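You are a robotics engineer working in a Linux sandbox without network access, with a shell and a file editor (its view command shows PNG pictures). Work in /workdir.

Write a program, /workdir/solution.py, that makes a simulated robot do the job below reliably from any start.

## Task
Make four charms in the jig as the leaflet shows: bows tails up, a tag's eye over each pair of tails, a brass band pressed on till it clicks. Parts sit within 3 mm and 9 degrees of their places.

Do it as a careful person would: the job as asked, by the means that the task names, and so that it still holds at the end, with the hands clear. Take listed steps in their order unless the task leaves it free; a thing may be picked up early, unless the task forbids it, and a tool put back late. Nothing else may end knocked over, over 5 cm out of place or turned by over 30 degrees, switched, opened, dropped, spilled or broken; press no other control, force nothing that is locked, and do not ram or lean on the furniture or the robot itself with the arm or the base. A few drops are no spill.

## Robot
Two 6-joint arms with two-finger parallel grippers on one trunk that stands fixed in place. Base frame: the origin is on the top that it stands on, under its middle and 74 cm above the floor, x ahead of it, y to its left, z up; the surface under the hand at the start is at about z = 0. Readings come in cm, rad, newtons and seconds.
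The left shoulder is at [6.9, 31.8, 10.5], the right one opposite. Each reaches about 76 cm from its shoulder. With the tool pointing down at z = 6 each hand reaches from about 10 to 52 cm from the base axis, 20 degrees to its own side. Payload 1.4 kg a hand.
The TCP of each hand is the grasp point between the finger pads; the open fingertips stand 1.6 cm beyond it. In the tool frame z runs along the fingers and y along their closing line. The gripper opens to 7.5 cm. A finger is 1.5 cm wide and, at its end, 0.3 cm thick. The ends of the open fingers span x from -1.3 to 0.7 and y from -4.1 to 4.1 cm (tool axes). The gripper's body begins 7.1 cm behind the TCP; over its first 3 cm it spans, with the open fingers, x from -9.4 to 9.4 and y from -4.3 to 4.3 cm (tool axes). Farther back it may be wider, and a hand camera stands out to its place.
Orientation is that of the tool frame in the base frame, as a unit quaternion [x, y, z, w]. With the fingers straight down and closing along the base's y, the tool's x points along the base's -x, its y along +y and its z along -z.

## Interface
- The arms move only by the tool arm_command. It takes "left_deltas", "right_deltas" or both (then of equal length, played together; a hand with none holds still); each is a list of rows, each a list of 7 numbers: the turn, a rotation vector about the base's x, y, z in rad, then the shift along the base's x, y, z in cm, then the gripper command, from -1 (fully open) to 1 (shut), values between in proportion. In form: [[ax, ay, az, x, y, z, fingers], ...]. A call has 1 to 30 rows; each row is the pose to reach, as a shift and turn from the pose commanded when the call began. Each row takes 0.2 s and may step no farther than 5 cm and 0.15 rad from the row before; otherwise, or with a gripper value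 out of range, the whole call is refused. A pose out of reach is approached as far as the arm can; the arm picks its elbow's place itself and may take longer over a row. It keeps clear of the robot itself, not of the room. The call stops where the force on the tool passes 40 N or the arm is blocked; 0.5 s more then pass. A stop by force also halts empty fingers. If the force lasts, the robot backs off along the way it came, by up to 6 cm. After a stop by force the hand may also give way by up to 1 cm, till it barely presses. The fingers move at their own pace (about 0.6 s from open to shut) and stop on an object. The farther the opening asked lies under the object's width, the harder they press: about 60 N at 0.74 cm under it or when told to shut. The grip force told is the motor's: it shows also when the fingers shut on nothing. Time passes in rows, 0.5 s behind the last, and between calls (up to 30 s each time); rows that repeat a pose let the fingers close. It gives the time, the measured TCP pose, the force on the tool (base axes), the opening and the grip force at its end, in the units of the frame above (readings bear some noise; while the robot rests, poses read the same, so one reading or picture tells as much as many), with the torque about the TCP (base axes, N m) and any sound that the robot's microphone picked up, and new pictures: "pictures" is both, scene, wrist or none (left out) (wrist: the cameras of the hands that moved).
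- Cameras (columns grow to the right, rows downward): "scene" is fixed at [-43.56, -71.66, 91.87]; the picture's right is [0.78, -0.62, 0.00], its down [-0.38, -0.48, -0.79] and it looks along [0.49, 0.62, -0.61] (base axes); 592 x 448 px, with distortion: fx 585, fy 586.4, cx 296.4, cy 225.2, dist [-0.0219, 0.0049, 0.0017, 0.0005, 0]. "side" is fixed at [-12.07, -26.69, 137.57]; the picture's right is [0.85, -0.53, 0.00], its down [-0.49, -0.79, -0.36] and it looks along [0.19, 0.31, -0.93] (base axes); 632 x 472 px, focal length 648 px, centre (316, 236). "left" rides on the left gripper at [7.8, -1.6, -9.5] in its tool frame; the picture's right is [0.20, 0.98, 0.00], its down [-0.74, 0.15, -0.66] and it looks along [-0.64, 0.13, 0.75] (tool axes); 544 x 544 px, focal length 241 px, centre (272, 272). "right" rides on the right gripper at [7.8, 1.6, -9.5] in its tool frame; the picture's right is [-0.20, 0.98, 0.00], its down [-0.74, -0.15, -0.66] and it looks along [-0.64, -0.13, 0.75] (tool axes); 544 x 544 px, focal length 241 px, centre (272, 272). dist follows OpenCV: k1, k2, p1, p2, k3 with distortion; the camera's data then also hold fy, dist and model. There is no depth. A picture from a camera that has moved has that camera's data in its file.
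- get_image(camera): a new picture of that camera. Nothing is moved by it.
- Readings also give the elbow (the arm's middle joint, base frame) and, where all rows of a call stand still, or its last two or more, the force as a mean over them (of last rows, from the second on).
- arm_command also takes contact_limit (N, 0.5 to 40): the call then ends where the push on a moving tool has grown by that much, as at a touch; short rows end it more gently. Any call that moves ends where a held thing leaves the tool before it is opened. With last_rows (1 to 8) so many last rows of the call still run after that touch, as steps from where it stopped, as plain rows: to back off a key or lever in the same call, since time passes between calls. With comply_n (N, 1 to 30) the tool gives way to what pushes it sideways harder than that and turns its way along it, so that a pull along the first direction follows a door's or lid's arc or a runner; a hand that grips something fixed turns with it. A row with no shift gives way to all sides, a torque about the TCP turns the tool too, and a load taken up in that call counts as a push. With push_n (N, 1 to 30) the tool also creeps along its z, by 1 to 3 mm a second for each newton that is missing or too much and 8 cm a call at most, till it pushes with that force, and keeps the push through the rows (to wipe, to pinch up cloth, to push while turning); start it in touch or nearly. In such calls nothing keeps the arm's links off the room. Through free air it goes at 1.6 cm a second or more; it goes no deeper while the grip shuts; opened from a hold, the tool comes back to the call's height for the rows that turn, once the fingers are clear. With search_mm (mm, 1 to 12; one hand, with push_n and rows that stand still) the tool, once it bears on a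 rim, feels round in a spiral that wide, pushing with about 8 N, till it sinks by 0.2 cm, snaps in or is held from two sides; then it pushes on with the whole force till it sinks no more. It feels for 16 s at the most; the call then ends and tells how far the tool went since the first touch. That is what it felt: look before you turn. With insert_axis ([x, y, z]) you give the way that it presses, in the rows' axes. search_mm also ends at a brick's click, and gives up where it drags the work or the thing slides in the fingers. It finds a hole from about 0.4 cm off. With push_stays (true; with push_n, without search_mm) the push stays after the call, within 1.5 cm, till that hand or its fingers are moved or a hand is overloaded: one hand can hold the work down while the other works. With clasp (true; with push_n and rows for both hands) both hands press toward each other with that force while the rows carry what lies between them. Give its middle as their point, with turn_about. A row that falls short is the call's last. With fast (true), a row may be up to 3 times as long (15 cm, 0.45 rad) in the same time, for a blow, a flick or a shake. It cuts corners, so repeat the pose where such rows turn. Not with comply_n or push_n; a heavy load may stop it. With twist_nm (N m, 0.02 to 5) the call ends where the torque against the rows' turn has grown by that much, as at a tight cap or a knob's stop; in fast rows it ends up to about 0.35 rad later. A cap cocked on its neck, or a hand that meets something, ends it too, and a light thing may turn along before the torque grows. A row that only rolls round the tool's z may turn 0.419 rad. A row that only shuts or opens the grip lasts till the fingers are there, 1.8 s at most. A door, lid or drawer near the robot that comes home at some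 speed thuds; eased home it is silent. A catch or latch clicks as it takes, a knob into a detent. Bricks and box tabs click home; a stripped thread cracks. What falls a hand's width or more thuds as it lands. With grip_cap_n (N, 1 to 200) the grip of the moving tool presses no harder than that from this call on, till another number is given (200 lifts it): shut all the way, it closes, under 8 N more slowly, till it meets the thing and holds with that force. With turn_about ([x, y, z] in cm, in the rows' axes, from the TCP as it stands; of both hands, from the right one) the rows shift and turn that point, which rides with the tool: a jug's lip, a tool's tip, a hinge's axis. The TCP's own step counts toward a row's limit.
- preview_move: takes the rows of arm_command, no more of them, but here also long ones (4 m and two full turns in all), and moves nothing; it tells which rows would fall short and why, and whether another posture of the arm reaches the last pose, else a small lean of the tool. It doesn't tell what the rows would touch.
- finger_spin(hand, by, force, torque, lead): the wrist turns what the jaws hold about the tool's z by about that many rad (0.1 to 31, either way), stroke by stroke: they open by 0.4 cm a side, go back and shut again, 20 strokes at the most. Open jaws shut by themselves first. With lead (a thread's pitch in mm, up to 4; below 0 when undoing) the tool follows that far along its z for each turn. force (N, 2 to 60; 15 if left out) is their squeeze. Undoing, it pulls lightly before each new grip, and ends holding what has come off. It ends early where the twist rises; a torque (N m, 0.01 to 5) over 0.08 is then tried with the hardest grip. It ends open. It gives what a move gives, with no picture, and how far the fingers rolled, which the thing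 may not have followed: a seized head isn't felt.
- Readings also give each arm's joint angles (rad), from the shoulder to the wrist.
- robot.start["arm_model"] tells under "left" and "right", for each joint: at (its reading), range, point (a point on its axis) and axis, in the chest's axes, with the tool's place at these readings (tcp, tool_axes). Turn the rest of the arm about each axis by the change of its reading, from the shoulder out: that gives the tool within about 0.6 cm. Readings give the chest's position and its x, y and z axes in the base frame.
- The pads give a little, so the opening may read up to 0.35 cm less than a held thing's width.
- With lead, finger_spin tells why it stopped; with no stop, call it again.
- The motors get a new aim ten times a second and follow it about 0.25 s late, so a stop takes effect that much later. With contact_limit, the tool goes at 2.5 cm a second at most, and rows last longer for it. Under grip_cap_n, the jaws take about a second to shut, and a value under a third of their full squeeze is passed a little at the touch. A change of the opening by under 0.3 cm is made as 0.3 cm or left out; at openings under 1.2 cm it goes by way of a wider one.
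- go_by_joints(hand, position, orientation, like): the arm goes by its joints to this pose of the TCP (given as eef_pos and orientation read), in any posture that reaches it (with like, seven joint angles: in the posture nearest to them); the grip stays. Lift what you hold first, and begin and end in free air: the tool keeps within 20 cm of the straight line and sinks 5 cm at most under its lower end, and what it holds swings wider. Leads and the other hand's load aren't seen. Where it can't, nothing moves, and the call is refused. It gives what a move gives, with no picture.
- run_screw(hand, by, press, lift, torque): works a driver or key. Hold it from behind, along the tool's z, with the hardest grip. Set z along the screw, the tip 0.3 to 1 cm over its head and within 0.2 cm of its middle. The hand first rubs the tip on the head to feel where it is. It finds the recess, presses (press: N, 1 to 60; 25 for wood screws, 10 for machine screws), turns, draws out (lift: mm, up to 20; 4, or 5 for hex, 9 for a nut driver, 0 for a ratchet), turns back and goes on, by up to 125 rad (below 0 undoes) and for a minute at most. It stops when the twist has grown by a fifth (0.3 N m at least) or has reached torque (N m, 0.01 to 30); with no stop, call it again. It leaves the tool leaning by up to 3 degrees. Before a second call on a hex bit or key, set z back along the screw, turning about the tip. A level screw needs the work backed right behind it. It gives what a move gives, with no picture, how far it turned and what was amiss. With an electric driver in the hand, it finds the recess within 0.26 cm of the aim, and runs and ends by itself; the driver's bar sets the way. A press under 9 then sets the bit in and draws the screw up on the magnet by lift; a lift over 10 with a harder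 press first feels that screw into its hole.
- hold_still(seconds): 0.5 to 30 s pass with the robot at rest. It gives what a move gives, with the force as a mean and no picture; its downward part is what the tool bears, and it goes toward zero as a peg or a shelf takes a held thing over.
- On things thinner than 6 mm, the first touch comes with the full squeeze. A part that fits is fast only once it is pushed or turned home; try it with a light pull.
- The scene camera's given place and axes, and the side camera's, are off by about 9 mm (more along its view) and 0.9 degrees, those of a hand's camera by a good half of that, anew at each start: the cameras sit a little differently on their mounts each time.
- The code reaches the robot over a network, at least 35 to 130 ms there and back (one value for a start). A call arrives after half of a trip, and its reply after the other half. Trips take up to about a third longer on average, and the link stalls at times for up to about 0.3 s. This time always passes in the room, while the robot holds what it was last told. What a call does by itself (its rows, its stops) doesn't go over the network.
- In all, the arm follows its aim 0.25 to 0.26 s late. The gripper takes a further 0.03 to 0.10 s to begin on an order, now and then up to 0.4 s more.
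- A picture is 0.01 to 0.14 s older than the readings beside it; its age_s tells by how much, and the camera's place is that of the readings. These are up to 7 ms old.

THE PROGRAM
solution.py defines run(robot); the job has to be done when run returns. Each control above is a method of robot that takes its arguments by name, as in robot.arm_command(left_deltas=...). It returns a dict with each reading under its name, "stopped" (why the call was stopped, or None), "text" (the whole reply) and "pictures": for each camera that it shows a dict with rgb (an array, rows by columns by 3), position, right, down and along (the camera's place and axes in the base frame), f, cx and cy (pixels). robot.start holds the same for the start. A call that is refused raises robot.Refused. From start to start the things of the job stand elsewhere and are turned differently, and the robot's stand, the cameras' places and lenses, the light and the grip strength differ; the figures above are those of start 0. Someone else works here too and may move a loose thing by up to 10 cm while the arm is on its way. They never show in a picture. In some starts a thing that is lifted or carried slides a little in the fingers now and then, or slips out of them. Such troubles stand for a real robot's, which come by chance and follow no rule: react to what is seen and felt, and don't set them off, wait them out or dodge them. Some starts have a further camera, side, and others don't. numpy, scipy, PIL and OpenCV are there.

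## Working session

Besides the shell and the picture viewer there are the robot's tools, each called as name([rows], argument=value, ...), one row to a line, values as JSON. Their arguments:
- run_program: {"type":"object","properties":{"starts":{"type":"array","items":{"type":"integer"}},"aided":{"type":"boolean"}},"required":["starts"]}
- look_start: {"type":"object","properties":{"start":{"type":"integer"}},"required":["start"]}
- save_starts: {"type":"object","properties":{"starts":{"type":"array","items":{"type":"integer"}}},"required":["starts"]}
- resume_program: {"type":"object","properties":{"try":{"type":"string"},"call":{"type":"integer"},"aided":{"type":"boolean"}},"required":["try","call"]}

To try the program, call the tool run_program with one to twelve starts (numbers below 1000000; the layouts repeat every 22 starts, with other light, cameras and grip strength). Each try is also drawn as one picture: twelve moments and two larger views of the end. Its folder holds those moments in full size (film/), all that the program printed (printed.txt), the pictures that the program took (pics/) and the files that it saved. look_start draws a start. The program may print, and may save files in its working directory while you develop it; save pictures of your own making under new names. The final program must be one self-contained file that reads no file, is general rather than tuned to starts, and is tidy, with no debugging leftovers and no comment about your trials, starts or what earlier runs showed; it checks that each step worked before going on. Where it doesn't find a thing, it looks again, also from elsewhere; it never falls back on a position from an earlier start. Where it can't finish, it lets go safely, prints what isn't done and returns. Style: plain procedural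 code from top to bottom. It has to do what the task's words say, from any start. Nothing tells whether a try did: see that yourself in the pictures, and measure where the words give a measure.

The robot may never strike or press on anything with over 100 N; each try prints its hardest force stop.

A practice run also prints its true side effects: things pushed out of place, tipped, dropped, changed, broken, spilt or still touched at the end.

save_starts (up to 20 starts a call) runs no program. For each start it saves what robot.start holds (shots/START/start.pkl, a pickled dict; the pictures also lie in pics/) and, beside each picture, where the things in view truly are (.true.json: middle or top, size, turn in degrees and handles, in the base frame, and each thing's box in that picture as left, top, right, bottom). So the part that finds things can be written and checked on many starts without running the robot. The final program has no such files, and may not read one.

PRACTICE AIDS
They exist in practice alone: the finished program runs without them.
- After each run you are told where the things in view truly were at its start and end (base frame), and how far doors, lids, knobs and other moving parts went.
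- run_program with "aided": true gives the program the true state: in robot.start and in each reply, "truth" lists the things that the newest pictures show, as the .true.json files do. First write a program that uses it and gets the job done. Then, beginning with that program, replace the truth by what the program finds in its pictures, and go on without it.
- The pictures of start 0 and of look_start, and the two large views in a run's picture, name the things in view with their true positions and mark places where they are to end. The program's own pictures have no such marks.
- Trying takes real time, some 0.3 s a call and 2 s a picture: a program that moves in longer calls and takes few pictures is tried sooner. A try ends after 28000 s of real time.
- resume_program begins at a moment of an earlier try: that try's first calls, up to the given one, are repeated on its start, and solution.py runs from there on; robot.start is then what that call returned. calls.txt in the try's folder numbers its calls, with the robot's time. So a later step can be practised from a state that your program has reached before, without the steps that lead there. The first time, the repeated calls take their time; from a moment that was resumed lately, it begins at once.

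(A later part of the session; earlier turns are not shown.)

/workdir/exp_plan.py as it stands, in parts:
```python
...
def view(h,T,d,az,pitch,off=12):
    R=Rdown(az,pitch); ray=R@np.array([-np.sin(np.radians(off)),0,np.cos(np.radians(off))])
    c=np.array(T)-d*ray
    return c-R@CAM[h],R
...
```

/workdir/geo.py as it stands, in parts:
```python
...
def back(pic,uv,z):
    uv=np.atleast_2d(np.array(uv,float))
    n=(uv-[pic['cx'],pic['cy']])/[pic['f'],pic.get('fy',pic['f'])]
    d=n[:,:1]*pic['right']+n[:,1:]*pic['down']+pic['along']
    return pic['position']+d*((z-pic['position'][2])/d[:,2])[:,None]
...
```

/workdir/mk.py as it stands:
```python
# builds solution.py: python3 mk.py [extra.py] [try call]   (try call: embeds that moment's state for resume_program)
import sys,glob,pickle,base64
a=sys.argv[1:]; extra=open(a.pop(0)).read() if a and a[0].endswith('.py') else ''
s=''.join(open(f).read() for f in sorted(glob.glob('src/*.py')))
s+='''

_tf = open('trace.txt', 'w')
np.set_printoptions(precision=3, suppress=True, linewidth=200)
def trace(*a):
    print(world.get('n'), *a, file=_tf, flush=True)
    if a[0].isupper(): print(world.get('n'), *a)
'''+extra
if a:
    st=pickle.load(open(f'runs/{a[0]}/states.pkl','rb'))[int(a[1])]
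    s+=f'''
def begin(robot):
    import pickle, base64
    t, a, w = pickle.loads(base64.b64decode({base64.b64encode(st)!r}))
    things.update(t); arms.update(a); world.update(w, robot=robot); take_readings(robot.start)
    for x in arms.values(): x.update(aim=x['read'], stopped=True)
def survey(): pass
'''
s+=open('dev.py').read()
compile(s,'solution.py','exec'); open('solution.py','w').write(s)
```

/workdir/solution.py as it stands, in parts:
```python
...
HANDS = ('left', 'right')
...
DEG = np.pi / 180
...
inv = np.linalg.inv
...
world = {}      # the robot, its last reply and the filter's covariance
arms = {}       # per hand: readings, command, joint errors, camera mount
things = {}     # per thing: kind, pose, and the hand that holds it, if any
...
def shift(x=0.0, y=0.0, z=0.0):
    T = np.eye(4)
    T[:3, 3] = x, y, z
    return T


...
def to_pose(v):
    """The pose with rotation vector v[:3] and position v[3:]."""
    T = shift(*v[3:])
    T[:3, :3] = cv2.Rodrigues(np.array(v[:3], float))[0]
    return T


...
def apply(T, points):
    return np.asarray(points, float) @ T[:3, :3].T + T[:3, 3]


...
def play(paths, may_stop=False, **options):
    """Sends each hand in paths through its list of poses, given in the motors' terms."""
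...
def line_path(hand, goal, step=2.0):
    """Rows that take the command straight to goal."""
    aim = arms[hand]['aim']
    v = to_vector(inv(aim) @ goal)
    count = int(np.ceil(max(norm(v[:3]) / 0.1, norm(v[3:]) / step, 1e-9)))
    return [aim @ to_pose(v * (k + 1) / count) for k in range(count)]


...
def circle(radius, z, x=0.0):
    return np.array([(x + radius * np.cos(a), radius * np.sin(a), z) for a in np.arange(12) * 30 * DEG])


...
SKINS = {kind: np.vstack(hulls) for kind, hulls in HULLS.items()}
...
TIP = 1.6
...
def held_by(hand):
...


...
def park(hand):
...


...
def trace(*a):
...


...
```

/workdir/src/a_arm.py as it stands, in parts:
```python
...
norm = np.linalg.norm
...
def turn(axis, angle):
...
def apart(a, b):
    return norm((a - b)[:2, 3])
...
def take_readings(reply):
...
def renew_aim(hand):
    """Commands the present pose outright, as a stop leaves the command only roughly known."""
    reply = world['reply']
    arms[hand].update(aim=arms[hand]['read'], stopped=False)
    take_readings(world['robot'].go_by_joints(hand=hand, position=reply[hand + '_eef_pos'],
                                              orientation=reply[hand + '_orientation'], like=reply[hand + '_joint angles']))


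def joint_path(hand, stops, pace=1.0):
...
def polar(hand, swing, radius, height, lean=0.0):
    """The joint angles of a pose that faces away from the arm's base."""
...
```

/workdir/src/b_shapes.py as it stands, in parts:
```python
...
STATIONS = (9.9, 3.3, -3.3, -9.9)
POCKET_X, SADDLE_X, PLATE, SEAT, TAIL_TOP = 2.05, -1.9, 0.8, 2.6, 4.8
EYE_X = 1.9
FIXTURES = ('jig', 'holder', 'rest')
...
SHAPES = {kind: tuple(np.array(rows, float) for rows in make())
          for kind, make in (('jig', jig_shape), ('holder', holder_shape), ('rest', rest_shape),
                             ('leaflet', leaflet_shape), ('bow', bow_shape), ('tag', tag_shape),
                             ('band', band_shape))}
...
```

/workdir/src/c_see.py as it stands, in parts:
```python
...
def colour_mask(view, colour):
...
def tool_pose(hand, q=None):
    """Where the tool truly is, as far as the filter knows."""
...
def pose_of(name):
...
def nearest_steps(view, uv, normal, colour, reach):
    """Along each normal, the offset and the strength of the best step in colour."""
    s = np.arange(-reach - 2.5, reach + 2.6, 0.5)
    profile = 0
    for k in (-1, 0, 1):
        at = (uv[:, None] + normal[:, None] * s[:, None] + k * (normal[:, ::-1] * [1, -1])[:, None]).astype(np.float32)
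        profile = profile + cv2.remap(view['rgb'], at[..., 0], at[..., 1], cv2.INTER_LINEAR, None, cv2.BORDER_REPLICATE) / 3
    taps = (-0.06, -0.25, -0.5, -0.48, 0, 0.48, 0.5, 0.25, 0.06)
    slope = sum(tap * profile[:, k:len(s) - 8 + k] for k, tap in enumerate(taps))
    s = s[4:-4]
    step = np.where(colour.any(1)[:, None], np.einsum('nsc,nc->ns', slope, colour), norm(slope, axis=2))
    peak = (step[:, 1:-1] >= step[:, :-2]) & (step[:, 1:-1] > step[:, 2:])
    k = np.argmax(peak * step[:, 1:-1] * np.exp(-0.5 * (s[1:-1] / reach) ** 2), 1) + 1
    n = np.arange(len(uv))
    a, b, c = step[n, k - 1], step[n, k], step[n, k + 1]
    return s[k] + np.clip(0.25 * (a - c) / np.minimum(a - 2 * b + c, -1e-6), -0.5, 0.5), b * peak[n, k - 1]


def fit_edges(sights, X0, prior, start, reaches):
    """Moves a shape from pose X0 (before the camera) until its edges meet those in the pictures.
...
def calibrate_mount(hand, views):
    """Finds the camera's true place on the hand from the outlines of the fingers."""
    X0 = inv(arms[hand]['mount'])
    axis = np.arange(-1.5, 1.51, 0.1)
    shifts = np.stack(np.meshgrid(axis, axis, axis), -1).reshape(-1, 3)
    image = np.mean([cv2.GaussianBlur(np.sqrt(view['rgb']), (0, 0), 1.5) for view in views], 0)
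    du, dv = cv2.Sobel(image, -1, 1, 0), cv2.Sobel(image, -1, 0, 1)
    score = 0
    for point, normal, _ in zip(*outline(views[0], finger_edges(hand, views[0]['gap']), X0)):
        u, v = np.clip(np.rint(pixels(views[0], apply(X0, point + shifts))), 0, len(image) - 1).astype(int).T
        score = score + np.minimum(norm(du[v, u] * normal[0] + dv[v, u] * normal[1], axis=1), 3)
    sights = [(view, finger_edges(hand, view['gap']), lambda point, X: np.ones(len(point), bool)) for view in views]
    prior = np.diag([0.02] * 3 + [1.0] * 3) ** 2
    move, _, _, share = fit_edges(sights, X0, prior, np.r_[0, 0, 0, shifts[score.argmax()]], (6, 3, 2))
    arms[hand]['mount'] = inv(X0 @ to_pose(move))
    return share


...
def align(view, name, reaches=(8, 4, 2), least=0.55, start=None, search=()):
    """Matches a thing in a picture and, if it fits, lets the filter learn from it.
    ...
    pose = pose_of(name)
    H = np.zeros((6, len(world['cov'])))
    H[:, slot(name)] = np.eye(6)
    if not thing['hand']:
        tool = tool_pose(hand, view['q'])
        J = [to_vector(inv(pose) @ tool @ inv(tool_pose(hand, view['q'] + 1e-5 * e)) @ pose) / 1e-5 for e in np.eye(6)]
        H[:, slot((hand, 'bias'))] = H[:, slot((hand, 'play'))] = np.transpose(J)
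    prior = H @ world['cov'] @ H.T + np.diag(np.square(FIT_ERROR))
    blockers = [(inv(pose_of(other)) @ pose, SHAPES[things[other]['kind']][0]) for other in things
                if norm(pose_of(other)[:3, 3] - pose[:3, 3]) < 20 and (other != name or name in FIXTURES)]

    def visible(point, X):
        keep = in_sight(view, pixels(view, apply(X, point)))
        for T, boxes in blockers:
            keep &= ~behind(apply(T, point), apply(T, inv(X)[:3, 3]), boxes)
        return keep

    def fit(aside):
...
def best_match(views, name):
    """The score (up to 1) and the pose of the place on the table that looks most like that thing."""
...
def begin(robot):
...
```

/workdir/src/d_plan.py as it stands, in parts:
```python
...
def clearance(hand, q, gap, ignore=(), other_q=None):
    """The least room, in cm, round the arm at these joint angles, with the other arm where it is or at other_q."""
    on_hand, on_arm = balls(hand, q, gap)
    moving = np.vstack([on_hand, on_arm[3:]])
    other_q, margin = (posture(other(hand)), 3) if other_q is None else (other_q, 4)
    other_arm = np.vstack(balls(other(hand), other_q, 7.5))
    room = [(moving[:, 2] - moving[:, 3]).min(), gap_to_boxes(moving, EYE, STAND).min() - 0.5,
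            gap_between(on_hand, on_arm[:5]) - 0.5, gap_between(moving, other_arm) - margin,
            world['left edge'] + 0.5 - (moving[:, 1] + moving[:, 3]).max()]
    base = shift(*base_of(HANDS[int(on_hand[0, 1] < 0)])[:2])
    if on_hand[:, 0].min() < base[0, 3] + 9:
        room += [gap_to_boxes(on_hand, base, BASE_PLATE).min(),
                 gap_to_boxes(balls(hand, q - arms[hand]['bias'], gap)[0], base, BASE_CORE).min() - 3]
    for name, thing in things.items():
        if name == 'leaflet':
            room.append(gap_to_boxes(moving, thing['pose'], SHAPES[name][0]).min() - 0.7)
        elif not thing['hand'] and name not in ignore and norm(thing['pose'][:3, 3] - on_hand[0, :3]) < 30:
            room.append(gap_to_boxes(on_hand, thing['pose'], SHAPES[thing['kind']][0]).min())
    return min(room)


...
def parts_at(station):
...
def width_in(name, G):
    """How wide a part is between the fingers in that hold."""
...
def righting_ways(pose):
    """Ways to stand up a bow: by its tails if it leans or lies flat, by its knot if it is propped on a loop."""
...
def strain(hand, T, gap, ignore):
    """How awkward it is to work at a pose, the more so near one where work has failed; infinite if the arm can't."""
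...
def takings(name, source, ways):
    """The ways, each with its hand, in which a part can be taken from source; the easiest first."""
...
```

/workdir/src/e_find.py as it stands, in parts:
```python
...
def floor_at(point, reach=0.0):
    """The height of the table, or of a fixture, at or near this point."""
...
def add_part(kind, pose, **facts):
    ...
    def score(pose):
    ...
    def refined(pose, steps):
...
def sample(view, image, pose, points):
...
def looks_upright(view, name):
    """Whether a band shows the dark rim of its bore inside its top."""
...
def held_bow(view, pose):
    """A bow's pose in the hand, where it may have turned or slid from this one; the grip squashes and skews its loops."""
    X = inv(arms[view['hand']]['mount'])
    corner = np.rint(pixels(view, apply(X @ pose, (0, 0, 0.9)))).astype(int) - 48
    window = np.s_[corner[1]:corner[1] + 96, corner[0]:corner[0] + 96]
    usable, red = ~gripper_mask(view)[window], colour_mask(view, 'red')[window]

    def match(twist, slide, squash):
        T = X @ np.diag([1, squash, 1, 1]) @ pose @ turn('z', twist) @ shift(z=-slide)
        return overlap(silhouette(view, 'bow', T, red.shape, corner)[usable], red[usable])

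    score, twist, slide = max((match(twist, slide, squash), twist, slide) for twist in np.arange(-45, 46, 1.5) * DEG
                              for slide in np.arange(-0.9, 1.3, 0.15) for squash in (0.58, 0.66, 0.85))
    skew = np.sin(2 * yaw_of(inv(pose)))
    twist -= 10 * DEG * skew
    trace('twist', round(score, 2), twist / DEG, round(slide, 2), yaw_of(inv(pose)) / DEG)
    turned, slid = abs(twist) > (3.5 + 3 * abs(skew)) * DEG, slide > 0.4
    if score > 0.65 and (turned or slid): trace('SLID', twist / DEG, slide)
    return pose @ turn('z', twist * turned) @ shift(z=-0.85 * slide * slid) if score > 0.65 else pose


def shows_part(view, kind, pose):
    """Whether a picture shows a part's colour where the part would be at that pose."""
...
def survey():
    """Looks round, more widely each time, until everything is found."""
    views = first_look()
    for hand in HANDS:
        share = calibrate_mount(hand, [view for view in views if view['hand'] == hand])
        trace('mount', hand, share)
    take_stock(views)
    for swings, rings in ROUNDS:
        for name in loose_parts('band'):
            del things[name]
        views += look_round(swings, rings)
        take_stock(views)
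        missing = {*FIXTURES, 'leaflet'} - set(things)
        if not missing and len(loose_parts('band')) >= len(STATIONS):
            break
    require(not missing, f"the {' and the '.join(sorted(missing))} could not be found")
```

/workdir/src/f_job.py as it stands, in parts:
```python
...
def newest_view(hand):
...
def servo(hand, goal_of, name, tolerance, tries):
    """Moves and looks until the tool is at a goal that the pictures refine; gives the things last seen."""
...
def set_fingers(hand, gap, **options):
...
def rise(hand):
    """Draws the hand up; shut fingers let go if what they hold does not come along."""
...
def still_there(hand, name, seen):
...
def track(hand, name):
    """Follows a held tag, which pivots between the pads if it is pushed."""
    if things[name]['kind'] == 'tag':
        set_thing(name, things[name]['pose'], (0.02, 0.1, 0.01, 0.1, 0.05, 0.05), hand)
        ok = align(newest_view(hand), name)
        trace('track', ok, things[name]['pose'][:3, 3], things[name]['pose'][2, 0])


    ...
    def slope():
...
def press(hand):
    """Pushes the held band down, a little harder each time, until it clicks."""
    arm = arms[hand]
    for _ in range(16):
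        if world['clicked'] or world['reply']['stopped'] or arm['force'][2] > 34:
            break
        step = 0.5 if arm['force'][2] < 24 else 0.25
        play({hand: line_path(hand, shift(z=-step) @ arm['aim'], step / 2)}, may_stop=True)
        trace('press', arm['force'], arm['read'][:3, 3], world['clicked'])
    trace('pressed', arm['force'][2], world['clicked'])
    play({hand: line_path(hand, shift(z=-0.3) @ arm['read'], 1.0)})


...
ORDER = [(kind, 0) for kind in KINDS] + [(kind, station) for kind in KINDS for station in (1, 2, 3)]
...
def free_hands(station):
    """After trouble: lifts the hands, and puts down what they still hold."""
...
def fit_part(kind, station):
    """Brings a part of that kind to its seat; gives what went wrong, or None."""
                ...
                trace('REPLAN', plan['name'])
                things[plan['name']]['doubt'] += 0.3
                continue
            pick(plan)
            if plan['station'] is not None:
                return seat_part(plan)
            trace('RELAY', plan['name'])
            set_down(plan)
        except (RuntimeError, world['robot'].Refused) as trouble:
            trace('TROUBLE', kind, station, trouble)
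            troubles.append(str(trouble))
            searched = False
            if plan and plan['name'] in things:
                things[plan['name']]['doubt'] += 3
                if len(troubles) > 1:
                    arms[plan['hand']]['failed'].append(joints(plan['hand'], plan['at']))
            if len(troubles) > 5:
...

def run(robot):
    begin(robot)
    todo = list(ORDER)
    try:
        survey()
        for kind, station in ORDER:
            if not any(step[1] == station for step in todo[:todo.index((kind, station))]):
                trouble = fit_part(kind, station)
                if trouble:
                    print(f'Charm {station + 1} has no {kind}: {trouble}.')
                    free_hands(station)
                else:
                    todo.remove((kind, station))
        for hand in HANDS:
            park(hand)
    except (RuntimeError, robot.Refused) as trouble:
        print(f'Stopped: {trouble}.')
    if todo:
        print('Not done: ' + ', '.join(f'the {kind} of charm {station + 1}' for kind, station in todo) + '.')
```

View /workdir/v/a.png

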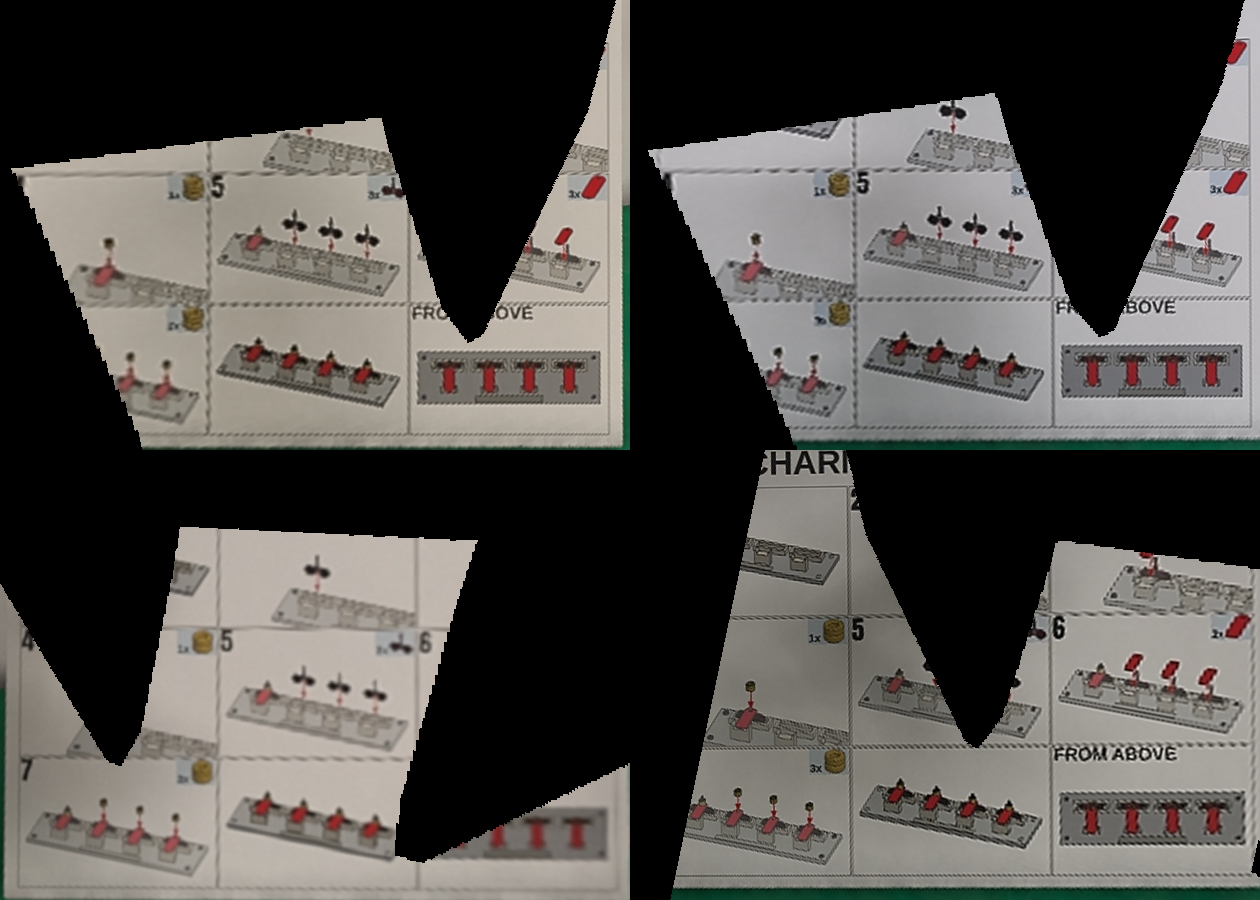

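```bash
cd /workdir; cp -r src old/src_030; cp solution.py old/solution_030.py
python3 - <<'E'
import re
def sub(f,a,b):
    s=open(f).read(); assert s.count(a)==1,(f,a,s.count(a)); open(f,'w').write(s.replace(a,b))
F='src/f_job.py'
sub(F,"""    for _ in range(16):
        if world['clicked']""","""    for _ in range(28):
        if world['clicked']""")
sub(F,"step = 0.5 if arm['force'][2] < 24 else 0.25","step = 0.5 if arm['force'][2] < 27 else 0.25")
sub(F,"""        ok = align(newest_view(hand), name)
        trace('track', ok, things""","""        align(newest_view(hand), name)
        trace('track', things""")
sub(F,"except (RuntimeError, world['robot'].Refused) as trouble:","except Exception as trouble:")
s=open(F).read(); k=s.index('def run(robot):')
s=s[:k]+'''def make_charms(todo):
    """Does the steps in their order and strikes them off; a charm that lacks a part is left as it is."""
    for kind, station in ORDER:
        if not any(step[1] == station for step in todo[:todo.index((kind, station))]):
            trouble = fit_part(kind, station)
            if trouble:
                print(f'Charm {station + 1} has no {kind}: {trouble}.')
                free_hands(station)
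            else:
                todo.remove((kind, station))


def let_go(hand):
    """Lowers the held part until it is just over what lies below, or touches, and opens the fingers."""
    name = held_by(hand)
    points = np.vstack([apply(pose_of(name), SKINS[things[name]['kind']]), apply(tool_pose(hand), (0, 0, TIP))])
    drop = max(min(point[2] - floor_at(point, 0.5) for point in points) - 0.3, 0.1)
    play({hand: line_path(hand, shift(z=-drop) @ arms[hand]['aim'], 0.5)}, may_stop=True, contact_limit=10)
    set_fingers(hand, arms[hand]['gap'] + 1.0)
    del things[name]


def withdraw():
    """Leaves both hands empty, lifted and drawn back."""
    for hand in HANDS:
        if held_by(hand):
            let_go(hand)
        if tool_pose(hand)[2, 3] < 8.5:
            rise(hand)
    for hand in HANDS:
        park(hand)


def run(robot):
    begin(robot)
    todo = list(ORDER)
    try:
        survey()
        make_charms(todo)
    except Exception as trouble:
        print(f'Stopped: {trouble}.')
    try:
        withdraw()
    except Exception as trouble:
        print(f'The arms were not drawn back: {trouble}.')
    if todo:
        print('Not done: ' + ', '.join(f'the {kind} of charm {station + 1}' for kind, station in todo) + '.')
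'''
open(F,'w').write(s)
E_='src/e_find.py'
sub(E_,"""        share = calibrate_mount(hand, [view for view in views if view['hand'] == hand])
        trace('mount', hand, share)
""","""        calibrate_mount(hand, [view for view in views if view['hand'] == hand])
""")
sub(E_,"    if score > 0.65 and (turned or slid): trace('SLID', twist / DEG, slide)\n","    trace('SLID' if score > 0.65 and (turned or slid) else 'firm', twist / DEG, slide)\n")
C='src/c_see.py'
sub(C,"""    move, _, _, share = fit_edges(sights, X0, prior, np.r_[0, 0, 0, shifts[score.argmax()]], (6, 3, 2))
    arms[hand]['mount'] = inv(X0 @ to_pose(move))
    return share
""","""    move = fit_edges(sights, X0, prior, np.r_[0, 0, 0, shifts[score.argmax()]], (6, 3, 2))[0]
    arms[hand]['mount'] = inv(X0 @ to_pose(move))
""")
E
grep -n '.\{121,\}' src/*.py | grep -v 'trace(' 
```

```text
src/a_arm.py:167:                                              orientation=reply[hand + '_orientation'], like=reply[hand + '_joint angles']))
src/c_see.py:110:        profile = profile + cv2.remap(view['rgb'], at[..., 0], at[..., 1], cv2.INTER_LINEAR, None, cv2.BORDER_REPLICATE) / 3
src/c_see.py:338:        camera[:3, :3] = Rotation.from_matrix(np.transpose([picture[k] for k in ('right', 'down', 'along')])).as_matrix()
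src/d_plan.py:220:        ways += [(costs[k], holds[k][2], holds[k][2]) for k in np.argsort(costs)[:200] if width_in(name, holds[k][2]) < 2.7]
src/d_plan.py:318:            if plan and (kind != 'bow' or pose[2, 2] > 0.95 or any(way[0] < 2.5 for way in takings(name, flat, righting_ways(flat)))):
src/e_find.py:148:    """How well a bow or tag with its middle near centre can match these patches of red, its pose, and if it rests level."""
src/e_find.py:165:        poses = [shift(*centre) @ turn('z', yaw * DEG) @ turn('y', pitch * DEG) @ turn('x', roll * DEG) @ shift(*-middle)
src/e_find.py:168:            poses = [shift(z=floor + 0.12 * (kind == 'bow') - apply(pose, SKINS[kind])[:, 2].min()) @ pose for pose in poses]
src/e_find.py:169:        return max((refined(pose, slice(6) if floor is None else slice(2, 5)) for pose in sorted(poses, key=score)[-8:]),
src/e_find.py:202:    bore, top = (sample(view, view['rgb'][..., 0], pose_of(name), ring) for ring in (circle(0.2, 0.92), circle(0.5, 0.97)))
src/e_find.py:208:    """A bow's pose in the hand, where it may have turned or slid from this one; the grip squashes and skews its loops."""
src/e_find.py:234:    mask = cv2.dilate(colour_mask(view, 'brass on red' if kind == 'band' else 'red').astype(np.float32), np.ones((3, 3)))
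src/e_find.py:245:            add_part('band', pose, doubt=3 / count ** 2 + 3.5 * on_wood + 3 * sum(apart(pose, empty) < 2 for empty in world['empty']))
src/e_find.py:251:    for score, pose, view in sorted([(*best_match([view], 'jig'), view) for view in views], key=lambda match: -match[0]):
src/f_job.py:69:            stands = [polar(hand, swing + aside / radius, np.clip(radius + ahead, 18, 33) - back, 10.5 + back / 2) for back in (0, 4, 8)]
src/f_job.py:114:        found = align(view, name, (6, 3, 2), 0.45, search=(0.4,) * (kind == 'tag')) or shows_part(view, kind, pose_of(name))
src/f_job.py:176:        there = still_there(hand, name, servo(hand, lambda: shift(z=height) @ pose_of(name) @ G, name, tolerance, tries))
src/f_job.py:177:        fallen = there and kind == 'band' and height > 2 and not thing['lying'] and not looks_upright(newest_view(hand), name)
src/f_job.py:245:    """Lowers the held part into its seat, unless it slips out first; where it is stopped, tries again a little aside."""
src/f_job.py:267:        if abs(slope()) > 0.06 and strain(hand, plan['target'] @ level, things[name]['width'] + 0.8, parts_at(station)) < np.inf:
```

```bash
cd /workdir; python3 - <<'E'
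def sub(f,a,b):
    s=open(f).read(); assert s.count(a)==1,(f,a,s.count(a)); open(f,'w').write(s.replace(a,b))
A,C,D,E_,F=('src/'+n for n in('a_arm.py','c_see.py','d_plan.py','e_find.py','f_job.py'))
sub(A,"""    take_readings(world['robot'].go_by_joints(hand=hand, position=reply[hand + '_eef_pos'],
                                              orientation=reply[hand + '_orientation'], like=reply[hand + '_joint angles']))
""","""    take_readings(world['robot'].go_by_joints(hand=hand, position=reply[hand + '_eef_pos'],
                                              orientation=reply[hand + '_orientation'],
                                              like=reply[hand + '_joint angles']))
""")
sub(C,"""        at = (uv[:, None] + normal[:, None] * s[:, None] + k * (normal[:, ::-1] * [1, -1])[:, None]).astype(np.float32)
        profile = profile + cv2.remap(view['rgb'], at[..., 0], at[..., 1], cv2.INTER_LINEAR, None, cv2.BORDER_REPLICATE) / 3
""","""        at = uv[:, None] + normal[:, None] * s[:, None] + k * (normal[:, ::-1] * [1, -1])[:, None]
        u, v = at.astype(np.float32).transpose(2, 0, 1)
        profile = profile + cv2.remap(view['rgb'], u, v, cv2.INTER_LINEAR, None, cv2.BORDER_REPLICATE) / 3
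""")
sub(C,"""        camera[:3, :3] = Rotation.from_matrix(np.transpose([picture[k] for k in ('right', 'down', 'along')])).as_matrix()
""","""        axes = np.transpose([picture[key] for key in ('right', 'down', 'along')])
        camera[:3, :3] = Rotation.from_matrix(axes).as_matrix()
""")
sub(D,"""        ways += [(costs[k], holds[k][2], holds[k][2]) for k in np.argsort(costs)[:200] if width_in(name, holds[k][2]) < 2.7]
""","""        ways += [(costs[k], holds[k][2], holds[k][2]) for k in np.argsort(costs)[:200]
                 if width_in(name, holds[k][2]) < 2.7]
""")
sub(D,"""            if plan and (kind != 'bow' or pose[2, 2] > 0.95 or any(way[0] < 2.5 for way in takings(name, flat, righting_ways(flat)))):
""","""            if plan and (kind != 'bow' or pose[2, 2] > 0.95
                         or any(way[0] < 2.5 for way in takings(name, flat, righting_ways(flat)))):
""")
sub(E_,'''"""How well a bow or tag with its middle near centre can match these patches of red, its pose, and if it rests level."""''',
 '''"""How well a bow or tag near centre can match these patches of red, its pose, and whether it rests level."""''')
sub(E_,"""        poses = [shift(*centre) @ turn('z', yaw * DEG) @ turn('y', pitch * DEG) @ turn('x', roll * DEG) @ shift(*-middle)
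                 for roll, pitch in tilts for yaw in range(0, 360, 20)]
        if floor is not None:
            poses = [shift(z=floor + 0.12 * (kind == 'bow') - apply(pose, SKINS[kind])[:, 2].min()) @ pose for pose in poses]
        return max((refined(pose, slice(6) if floor is None else slice(2, 5)) for pose in sorted(poses, key=score)[-8:]),
                   key=lambda fit: fit[0])
""","""        poses = [shift(*centre) @ turn('z', yaw * DEG) @ turn('y', pitch * DEG) @ turn('x', roll * DEG)
                 @ shift(*-middle) for roll, pitch in tilts for yaw in range(0, 360, 20)]
        if floor is not None:
            lowest = floor + 0.12 * (kind == 'bow')
            poses = [shift(z=lowest - apply(pose, SKINS[kind])[:, 2].min()) @ pose for pose in poses]
        steps = slice(6) if floor is None else slice(2, 5)
        return max((refined(pose, steps) for pose in sorted(poses, key=score)[-8:]), key=lambda fit: fit[0])
""")
sub(E_,"""    bore, top = (sample(view, view['rgb'][..., 0], pose_of(name), ring) for ring in (circle(0.2, 0.92), circle(0.5, 0.97)))
""","""    bore = sample(view, view['rgb'][..., 0], pose_of(name), circle(0.2, 0.92))
    top = sample(view, view['rgb'][..., 0], pose_of(name), circle(0.5, 0.97))
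""")
sub(E_,'''"""A bow's pose in the hand, where it may have turned or slid from this one; the grip squashes and skews its loops."""''',
 '''"""A bow's pose in the hand, where it may have turned or slid from this one; the grip distorts its loops."""''')
sub(E_,"""    mask = cv2.dilate(colour_mask(view, 'brass on red' if kind == 'band' else 'red').astype(np.float32), np.ones((3, 3)))
""","""    mask = colour_mask(view, 'brass on red' if kind == 'band' else 'red').astype(np.float32)
    mask = cv2.dilate(mask, np.ones((3, 3)))
""")
sub(E_,"""            add_part('band', pose, doubt=3 / count ** 2 + 3.5 * on_wood + 3 * sum(apart(pose, empty) < 2 for empty in world['empty']))
""","""            misses = sum(apart(pose, empty) < 2 for empty in world['empty'])
            add_part('band', pose, doubt=3 / count ** 2 + 3.5 * on_wood + 3 * misses)
""")
sub(E_,"""    for score, pose, view in sorted([(*best_match([view], 'jig'), view) for view in views], key=lambda match: -match[0]):
""","""    matches = [(*best_match([view], 'jig'), view) for view in views]
    for score, pose, view in sorted(matches, key=lambda match: -match[0]):
""")
sub(F,"""            stands = [polar(hand, swing + aside / radius, np.clip(radius + ahead, 18, 33) - back, 10.5 + back / 2) for back in (0, 4, 8)]
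""","""            stands = [polar(hand, swing + aside / radius, np.clip(radius + ahead, 18, 33) - back, 10.5 + back / 2)
                      for back in (0, 4, 8)]
""")
sub(F,"""        found = align(view, name, (6, 3, 2), 0.45, search=(0.4,) * (kind == 'tag')) or shows_part(view, kind, pose_of(name))
""","""        found = (align(view, name, (6, 3, 2), 0.45, search=(0.4,) * (kind == 'tag'))
                 or shows_part(view, kind, pose_of(name)))
""")
sub(F,"""        there = still_there(hand, name, servo(hand, lambda: shift(z=height) @ pose_of(name) @ G, name, tolerance, tries))
        fallen = there and kind == 'band' and height > 2 and not thing['lying'] and not looks_upright(newest_view(hand), name)
""","""        seen = servo(hand, lambda: shift(z=height) @ pose_of(name) @ G, name, tolerance, tries)
        there = still_there(hand, name, seen)
        fallen = (there and kind == 'band' and height > 2 and not thing['lying']
                  and not looks_upright(newest_view(hand), name))
""")
sub(F,'''"""Lowers the held part into its seat, unless it slips out first; where it is stopped, tries again a little aside."""''',
 '''"""Lowers the held part into its seat, unless it slips out; where it is stopped, tries again a little aside."""''')
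sub(F,"""        if abs(slope()) > 0.06 and strain(hand, plan['target'] @ level, things[name]['width'] + 0.8, parts_at(station)) < np.inf:
""","""        if (abs(slope()) > 0.06
                and strain(hand, plan['target'] @ level, things[name]['width'] + 0.8, parts_at(station)) < np.inf):
""")
E
cat > final.py <<'E'
# builds the final solution.py (no traces, no recorder) and lints it
import ast,glob,builtins,re
s=''.join(open(f).read() for f in sorted(glob.glob('src/*.py')))
s=''.join(l for l in s.splitlines(True) if not l.lstrip().startswith('trace('))
assert 'trace' not in s and 'open(' not in s and 'truth' not in s
t=ast.parse(s); open('solution.py','w').write(s)
loads=[n.id for n in ast.walk(t) if isinstance(n,ast.Name) and isinstance(n.ctx,ast.Load)]
top=set()
for n in t.body:
    if isinstance(n,ast.FunctionDef): top.add(n.name)
    elif isinstance(n,ast.Assign): top|={m.id for x in n.targets for m in ast.walk(x) if isinstance(m,ast.Name)}
print('unused top:',sorted(top-set(loads)))
for f in t.body:
    if isinstance(f,ast.FunctionDef):
        st={n.id for n in ast.walk(f) if isinstance(n,ast.Name) and isinstance(n.ctx,ast.Store)}|{a.arg for a in ast.walk(f) if isinstance(a,ast.arg)}|{n.name for n in ast.walk(f) if isinstance(n,(ast.FunctionDef,ast.ExceptHandler)) and n is not f}
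        ld={n.id for n in ast.walk(f) if isinstance(n,ast.Name) and isinstance(n.ctx,ast.Load)}
        if st-ld-{'_'}: print('unused in',f.name,st-ld-{'_'})
        u=ld-st-top-set(dir(builtins))-{'np','cv2','Rotation'}
        if u: print('undefined in',f.name,u)
        if st&top: print('shadows in',f.name,st&top)
print(len(s.splitlines()),'lines; longest',max(map(len,s.splitlines())))
E
python3 final.py; grep -n "least=0.55, start\|start=" solution.py | head
```

```text
unused top: ['TAIL_TOP', 'run']
shadows in fit_edges {'move'}
unused in calibrate_mount {'X'}
shadows in calibrate_mount {'move'}
shadows in align {'move', 'other'}
unused in free_spots {'name'}
1824 lines; longest 120
558:def align(view, name, reaches=(8, 4, 2), least=0.55, start=None, search=()):
```

```bash
cd /workdir; python3 - <<'E'
import re
def sub(f,a,b):
    s=open(f).read(); assert s.count(a)==1,(f,a,s.count(a)); open(f,'w').write(s.replace(a,b))
sub('src/b_shapes.py',"POCKET_X, SADDLE_X, PLATE, SEAT, TAIL_TOP = 2.05, -1.9, 0.8, 2.6, 4.8","POCKET_X, SADDLE_X, PLATE, SEAT = 2.05, -1.9, 0.8, 2.6")
sub('src/d_plan.py',"""    for name, thing in things.items():
        if not thing['hand']:
            spots""","""    for thing in things.values():
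        if not thing['hand']:
            spots""")
C='src/c_see.py'; out=[]; doc=False
for l in open(C):
    n=l.count('"""')
    if not doc and not n and not l.lstrip().startswith('#'): l=re.sub(r'\bmove\b','offset_',l)
    if n==1: doc=not doc
    out.append(l)
s=''.join(out).replace('offset_','motion'); open(C,'w').write(s)
sub(C,"""    blockers = [(inv(pose_of(other)) @ pose, SHAPES[things[other]['kind']][0]) for other in things
                if norm(pose_of(other)[:3, 3] - pose[:3, 3]) < 20 and (other != name or name in FIXTURES)]""",
"""    blockers = [(inv(pose_of(near)) @ pose, SHAPES[things[near]['kind']][0]) for near in things
                if norm(pose_of(near)[:3, 3] - pose[:3, 3]) < 20 and (near != name or name in FIXTURES)]""")
E
python3 final.py; diff old/src_030/c_see.py src/c_see.py | grep '^>' | cut -c1-140; grep -n -E "closed|travel" runs/030_start135/trace.txt | sed -n 4,12p | cut -c1-120
cat > x6.py <<'E'

def make_charms(todo):
    raise RuntimeError('test of letting go')
E
```

```text
unused top: ['run']
unused in calibrate_mount {'X'}
1824 lines; longest 120
>         at = uv[:, None] + normal[:, None] * s[:, None] + k * (normal[:, ::-1] * [1, -1])[:, None]
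>         u, v = at.astype(np.float32).transpose(2, 0, 1)
>         profile = profile + cv2.remap(view['rgb'], u, v, cv2.INTER_LINEAR, None, cv2.BORDER_REPLICATE) / 3
>     motion, stiffness = np.array(start, float), inv(prior)
>         X = X0 @ to_pose(motion)
>                 return motion, prior, 0, 0.0
>             X = X0 @ to_pose(motion)
>             motion = motion + covariance @ (weighted @ miss - stiffness @ motion)
>     return motion, covariance, count, (abs(miss) < 1).sum() / count
>     motion = fit_edges(sights, X0, prior, np.r_[0, 0, 0, shifts[score.argmax()]], (6, 3, 2))[0]
>     arms[hand]['mount'] = inv(X0 @ to_pose(motion))
>     blockers = [(inv(pose_of(near)) @ pose, SHAPES[things[near]['kind']][0]) for near in things
>                 if norm(pose_of(near)[:3, 3] - pose[:3, 3]) < 20 and (near != name or name in FIXTURES)]
>     motion, covariance, count, share = fit((0, 0))
>                 motion, covariance, count, share = best
>     surprise = motion @ inv(prior) @ motion
>     trace('align', name, count, round(share, 2), round(surprise, 1), motion, np.sqrt(np.diag(covariance)))
>     change = gain @ motion
>         axes = np.transpose([picture[key] for key in ('right', 'down', 'along')])
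>         camera[:3, :3] = Rotation.from_matrix(axes).as_matrix()
41:9 travel right [ 12.84  -48.794  16.   ] 1
74:10 travel right [14.085  6.957 10.5  ] 1
92:15 closed bow 1 0.2 [ 0.006 -0.002  0.002 -0.046 -0.022 -0.342]
93:17 travel right [26.992 -4.882 10.5  ] 1
130:29 travel right [ 16.671 -41.539  10.5  ] 1
148:34 closed tag 6 1.68 [-0.001  0.003  0.001 -0.01   0.116 -0.073]
149:36 travel right [25.107 -4.884 10.5  ] 1
202:49 travel right [ 32.077 -22.833  10.5  ] 1
221:54 closed band 14 1.04 [-0.004 -0.001 -0.003 -0.003 -0.08  -0.157]
```

```bash
cd /workdir; python3 mk.py x6.py 030_start135 56; sed -n 55,60p runs/030_start135/calls.txt | cut -c1-150
```

```text
55 103.2 s arm_command
56 104.6 s arm_command
57 106.9 s arm_command
58 107.9 s arm_command
59 108.8 s arm_command
60 109.6 s arm_command
```

resume_program(try="030_start135", call=56)

```text
start 135: the program ran to its end; ended at 118 s after 7 calls; force stops 0; side effects: none; picture: runs/031_start135/film.png
truly, at the start (base frame, cm): stiff-tailed bow middle [13.7, 6.8, 2.8], turned -122.0 degrees; blank tag middle [17.1, -37.3, 2.0], turned 0.0 degrees; stiff-tailed bow middle [9.8, 0.7, 2.8], turned -122.0 degrees; blank tag middle [17.2, -41.7, 2.0], turned 0.0 degrees; stiff-tailed bow middle [19.1, 3.4, 2.8], turned -122.0 degrees; blank tag middle [17.2, -46.1, 2.0], turned 0.0 degrees; stiff-tailed bow middle [15.2, -2.7, 2.8], turned -122.0 degrees; blank tag middle [17.2, -50.5, 2.0], turned 0.0 degrees; brass crimp band middle [33.5, -54.0, 0.5], turned -3.0 degrees; brass crimp band middle [16.1, -12.9, 0.5], turned -177.0 degrees; brass crimp band middle [33.7, -43.6, 0.5], turned -175.0 degrees; brass crimp band middle [32.4, -22.6, 0.5], turned 178.0 degrees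; tag rest middle [20.2, -43.8, 0.9], turned -90.0 degrees; red cord cone middle [63.6, 27.0, 8.4], turned -90.0 degrees; bow holder middle [14.5, 2.0, 0.8], turned -122.0 degrees; leaflet middle [49.7, -9.2, 13.3], turned -102.0 degrees
truly, at the end (base frame, cm): stiff-tailed bow middle [26.9, -5.1, 2.8], turned 90.0 degrees; blank tag middle [17.1, -37.3, 2.0], turned 0.0 degrees; stiff-tailed bow middle [9.8, 0.7, 2.8], turned -122.0 degrees; blank tag middle [25.0, -5.1, 2.8], turned 0.0 degrees; stiff-tailed bow middle [19.1, 3.4, 2.8], turned -122.0 degrees; blank tag middle [17.2, -46.1, 2.0], turned 0.0 degrees; stiff-tailed bow middle [15.2, -2.7, 2.8], turned -122.0 degrees; blank tag middle [17.2, -50.5, 2.0], turned 0.0 degrees; brass crimp band middle [33.5, -54.0, 0.5], turned -3.0 degrees; brass crimp band middle [16.1, -12.9, 0.5], turned -177.0 degrees; brass crimp band middle [33.7, -43.6, 0.5], turned -175.0 degrees; brass crimp band middle [32.3, -22.5, 0.5], turned 173.0 degrees; tag rest middle [20.2, -43.8, 0.9], turned -90.0 degrees; bow holder middle [14.5, 2.0, 0.8], turned -122.0 degrees; red cord cone middle [63.6, 27.0, 8.4], turned -90.0 degrees
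Stopped: test of letting go.
Not done: the bow of charm 1, the tag of charm 1, the band of charm 1, the bow of charm 2, the bow of charm 3, the bow of charm 4, the tag of charm 2, the tag of charm 3, the tag of charm 4, the band of charm 2, the band of charm 3, the band of charm 4.
calls 8 real 32 cpu 1
```

```bash
cd /workdir; python3 final.py; cp -r src old/src_032; cp solution.py old/solution_032_final.py; tail -60 solution.py
```

```text
unused top: ['run']
unused in calibrate_mount {'X'}
1824 lines; longest 120
            set_down(plan)
        except Exception as trouble:
            troubles.append(str(trouble))
            searched = False
            if plan and plan['name'] in things:
                things[plan['name']]['doubt'] += 3
                if len(troubles) > 1:
                    arms[plan['hand']]['failed'].append(joints(plan['hand'], plan['at']))
            if len(troubles) > 5:
                break
    return troubles[-1] if troubles else f'no {kind} could be taken'


def make_charms(todo):
    """Does the steps in their order and strikes them off; a charm that lacks a part is left as it is."""
    for kind, station in ORDER:
        if not any(step[1] == station for step in todo[:todo.index((kind, station))]):
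            trouble = fit_part(kind, station)
            if trouble:
                print(f'Charm {station + 1} has no {kind}: {trouble}.')
                free_hands(station)
            else:
                todo.remove((kind, station))


def let_go(hand):
    """Lowers the held part until it is just over what lies below, or touches, and opens the fingers."""
    name = held_by(hand)
    points = np.vstack([apply(pose_of(name), SKINS[things[name]['kind']]), apply(tool_pose(hand), (0, 0, TIP))])
    drop = max(min(point[2] - floor_at(point, 0.5) for point in points) - 0.3, 0.1)
    play({hand: line_path(hand, shift(z=-drop) @ arms[hand]['aim'], 0.5)}, may_stop=True, contact_limit=10)
    set_fingers(hand, arms[hand]['gap'] + 1.0)
    del things[name]


def withdraw():
    """Leaves both hands empty, lifted and drawn back."""
    for hand in HANDS:
        if held_by(hand):
            let_go(hand)
        if tool_pose(hand)[2, 3] < 8.5:
            rise(hand)
    for hand in HANDS:
        park(hand)


def run(robot):
    begin(robot)
    todo = list(ORDER)
    try:
        survey()
        make_charms(todo)
    except Exception as trouble:
        print(f'Stopped: {trouble}.')
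    try:
        withdraw()
    except Exception as trouble:
        print(f'The arms were not drawn back: {trouble}.')
    if todo:
        print('Not done: ' + ', '.join(f'the {kind} of charm {station + 1}' for kind, station in todo) + '.')
```

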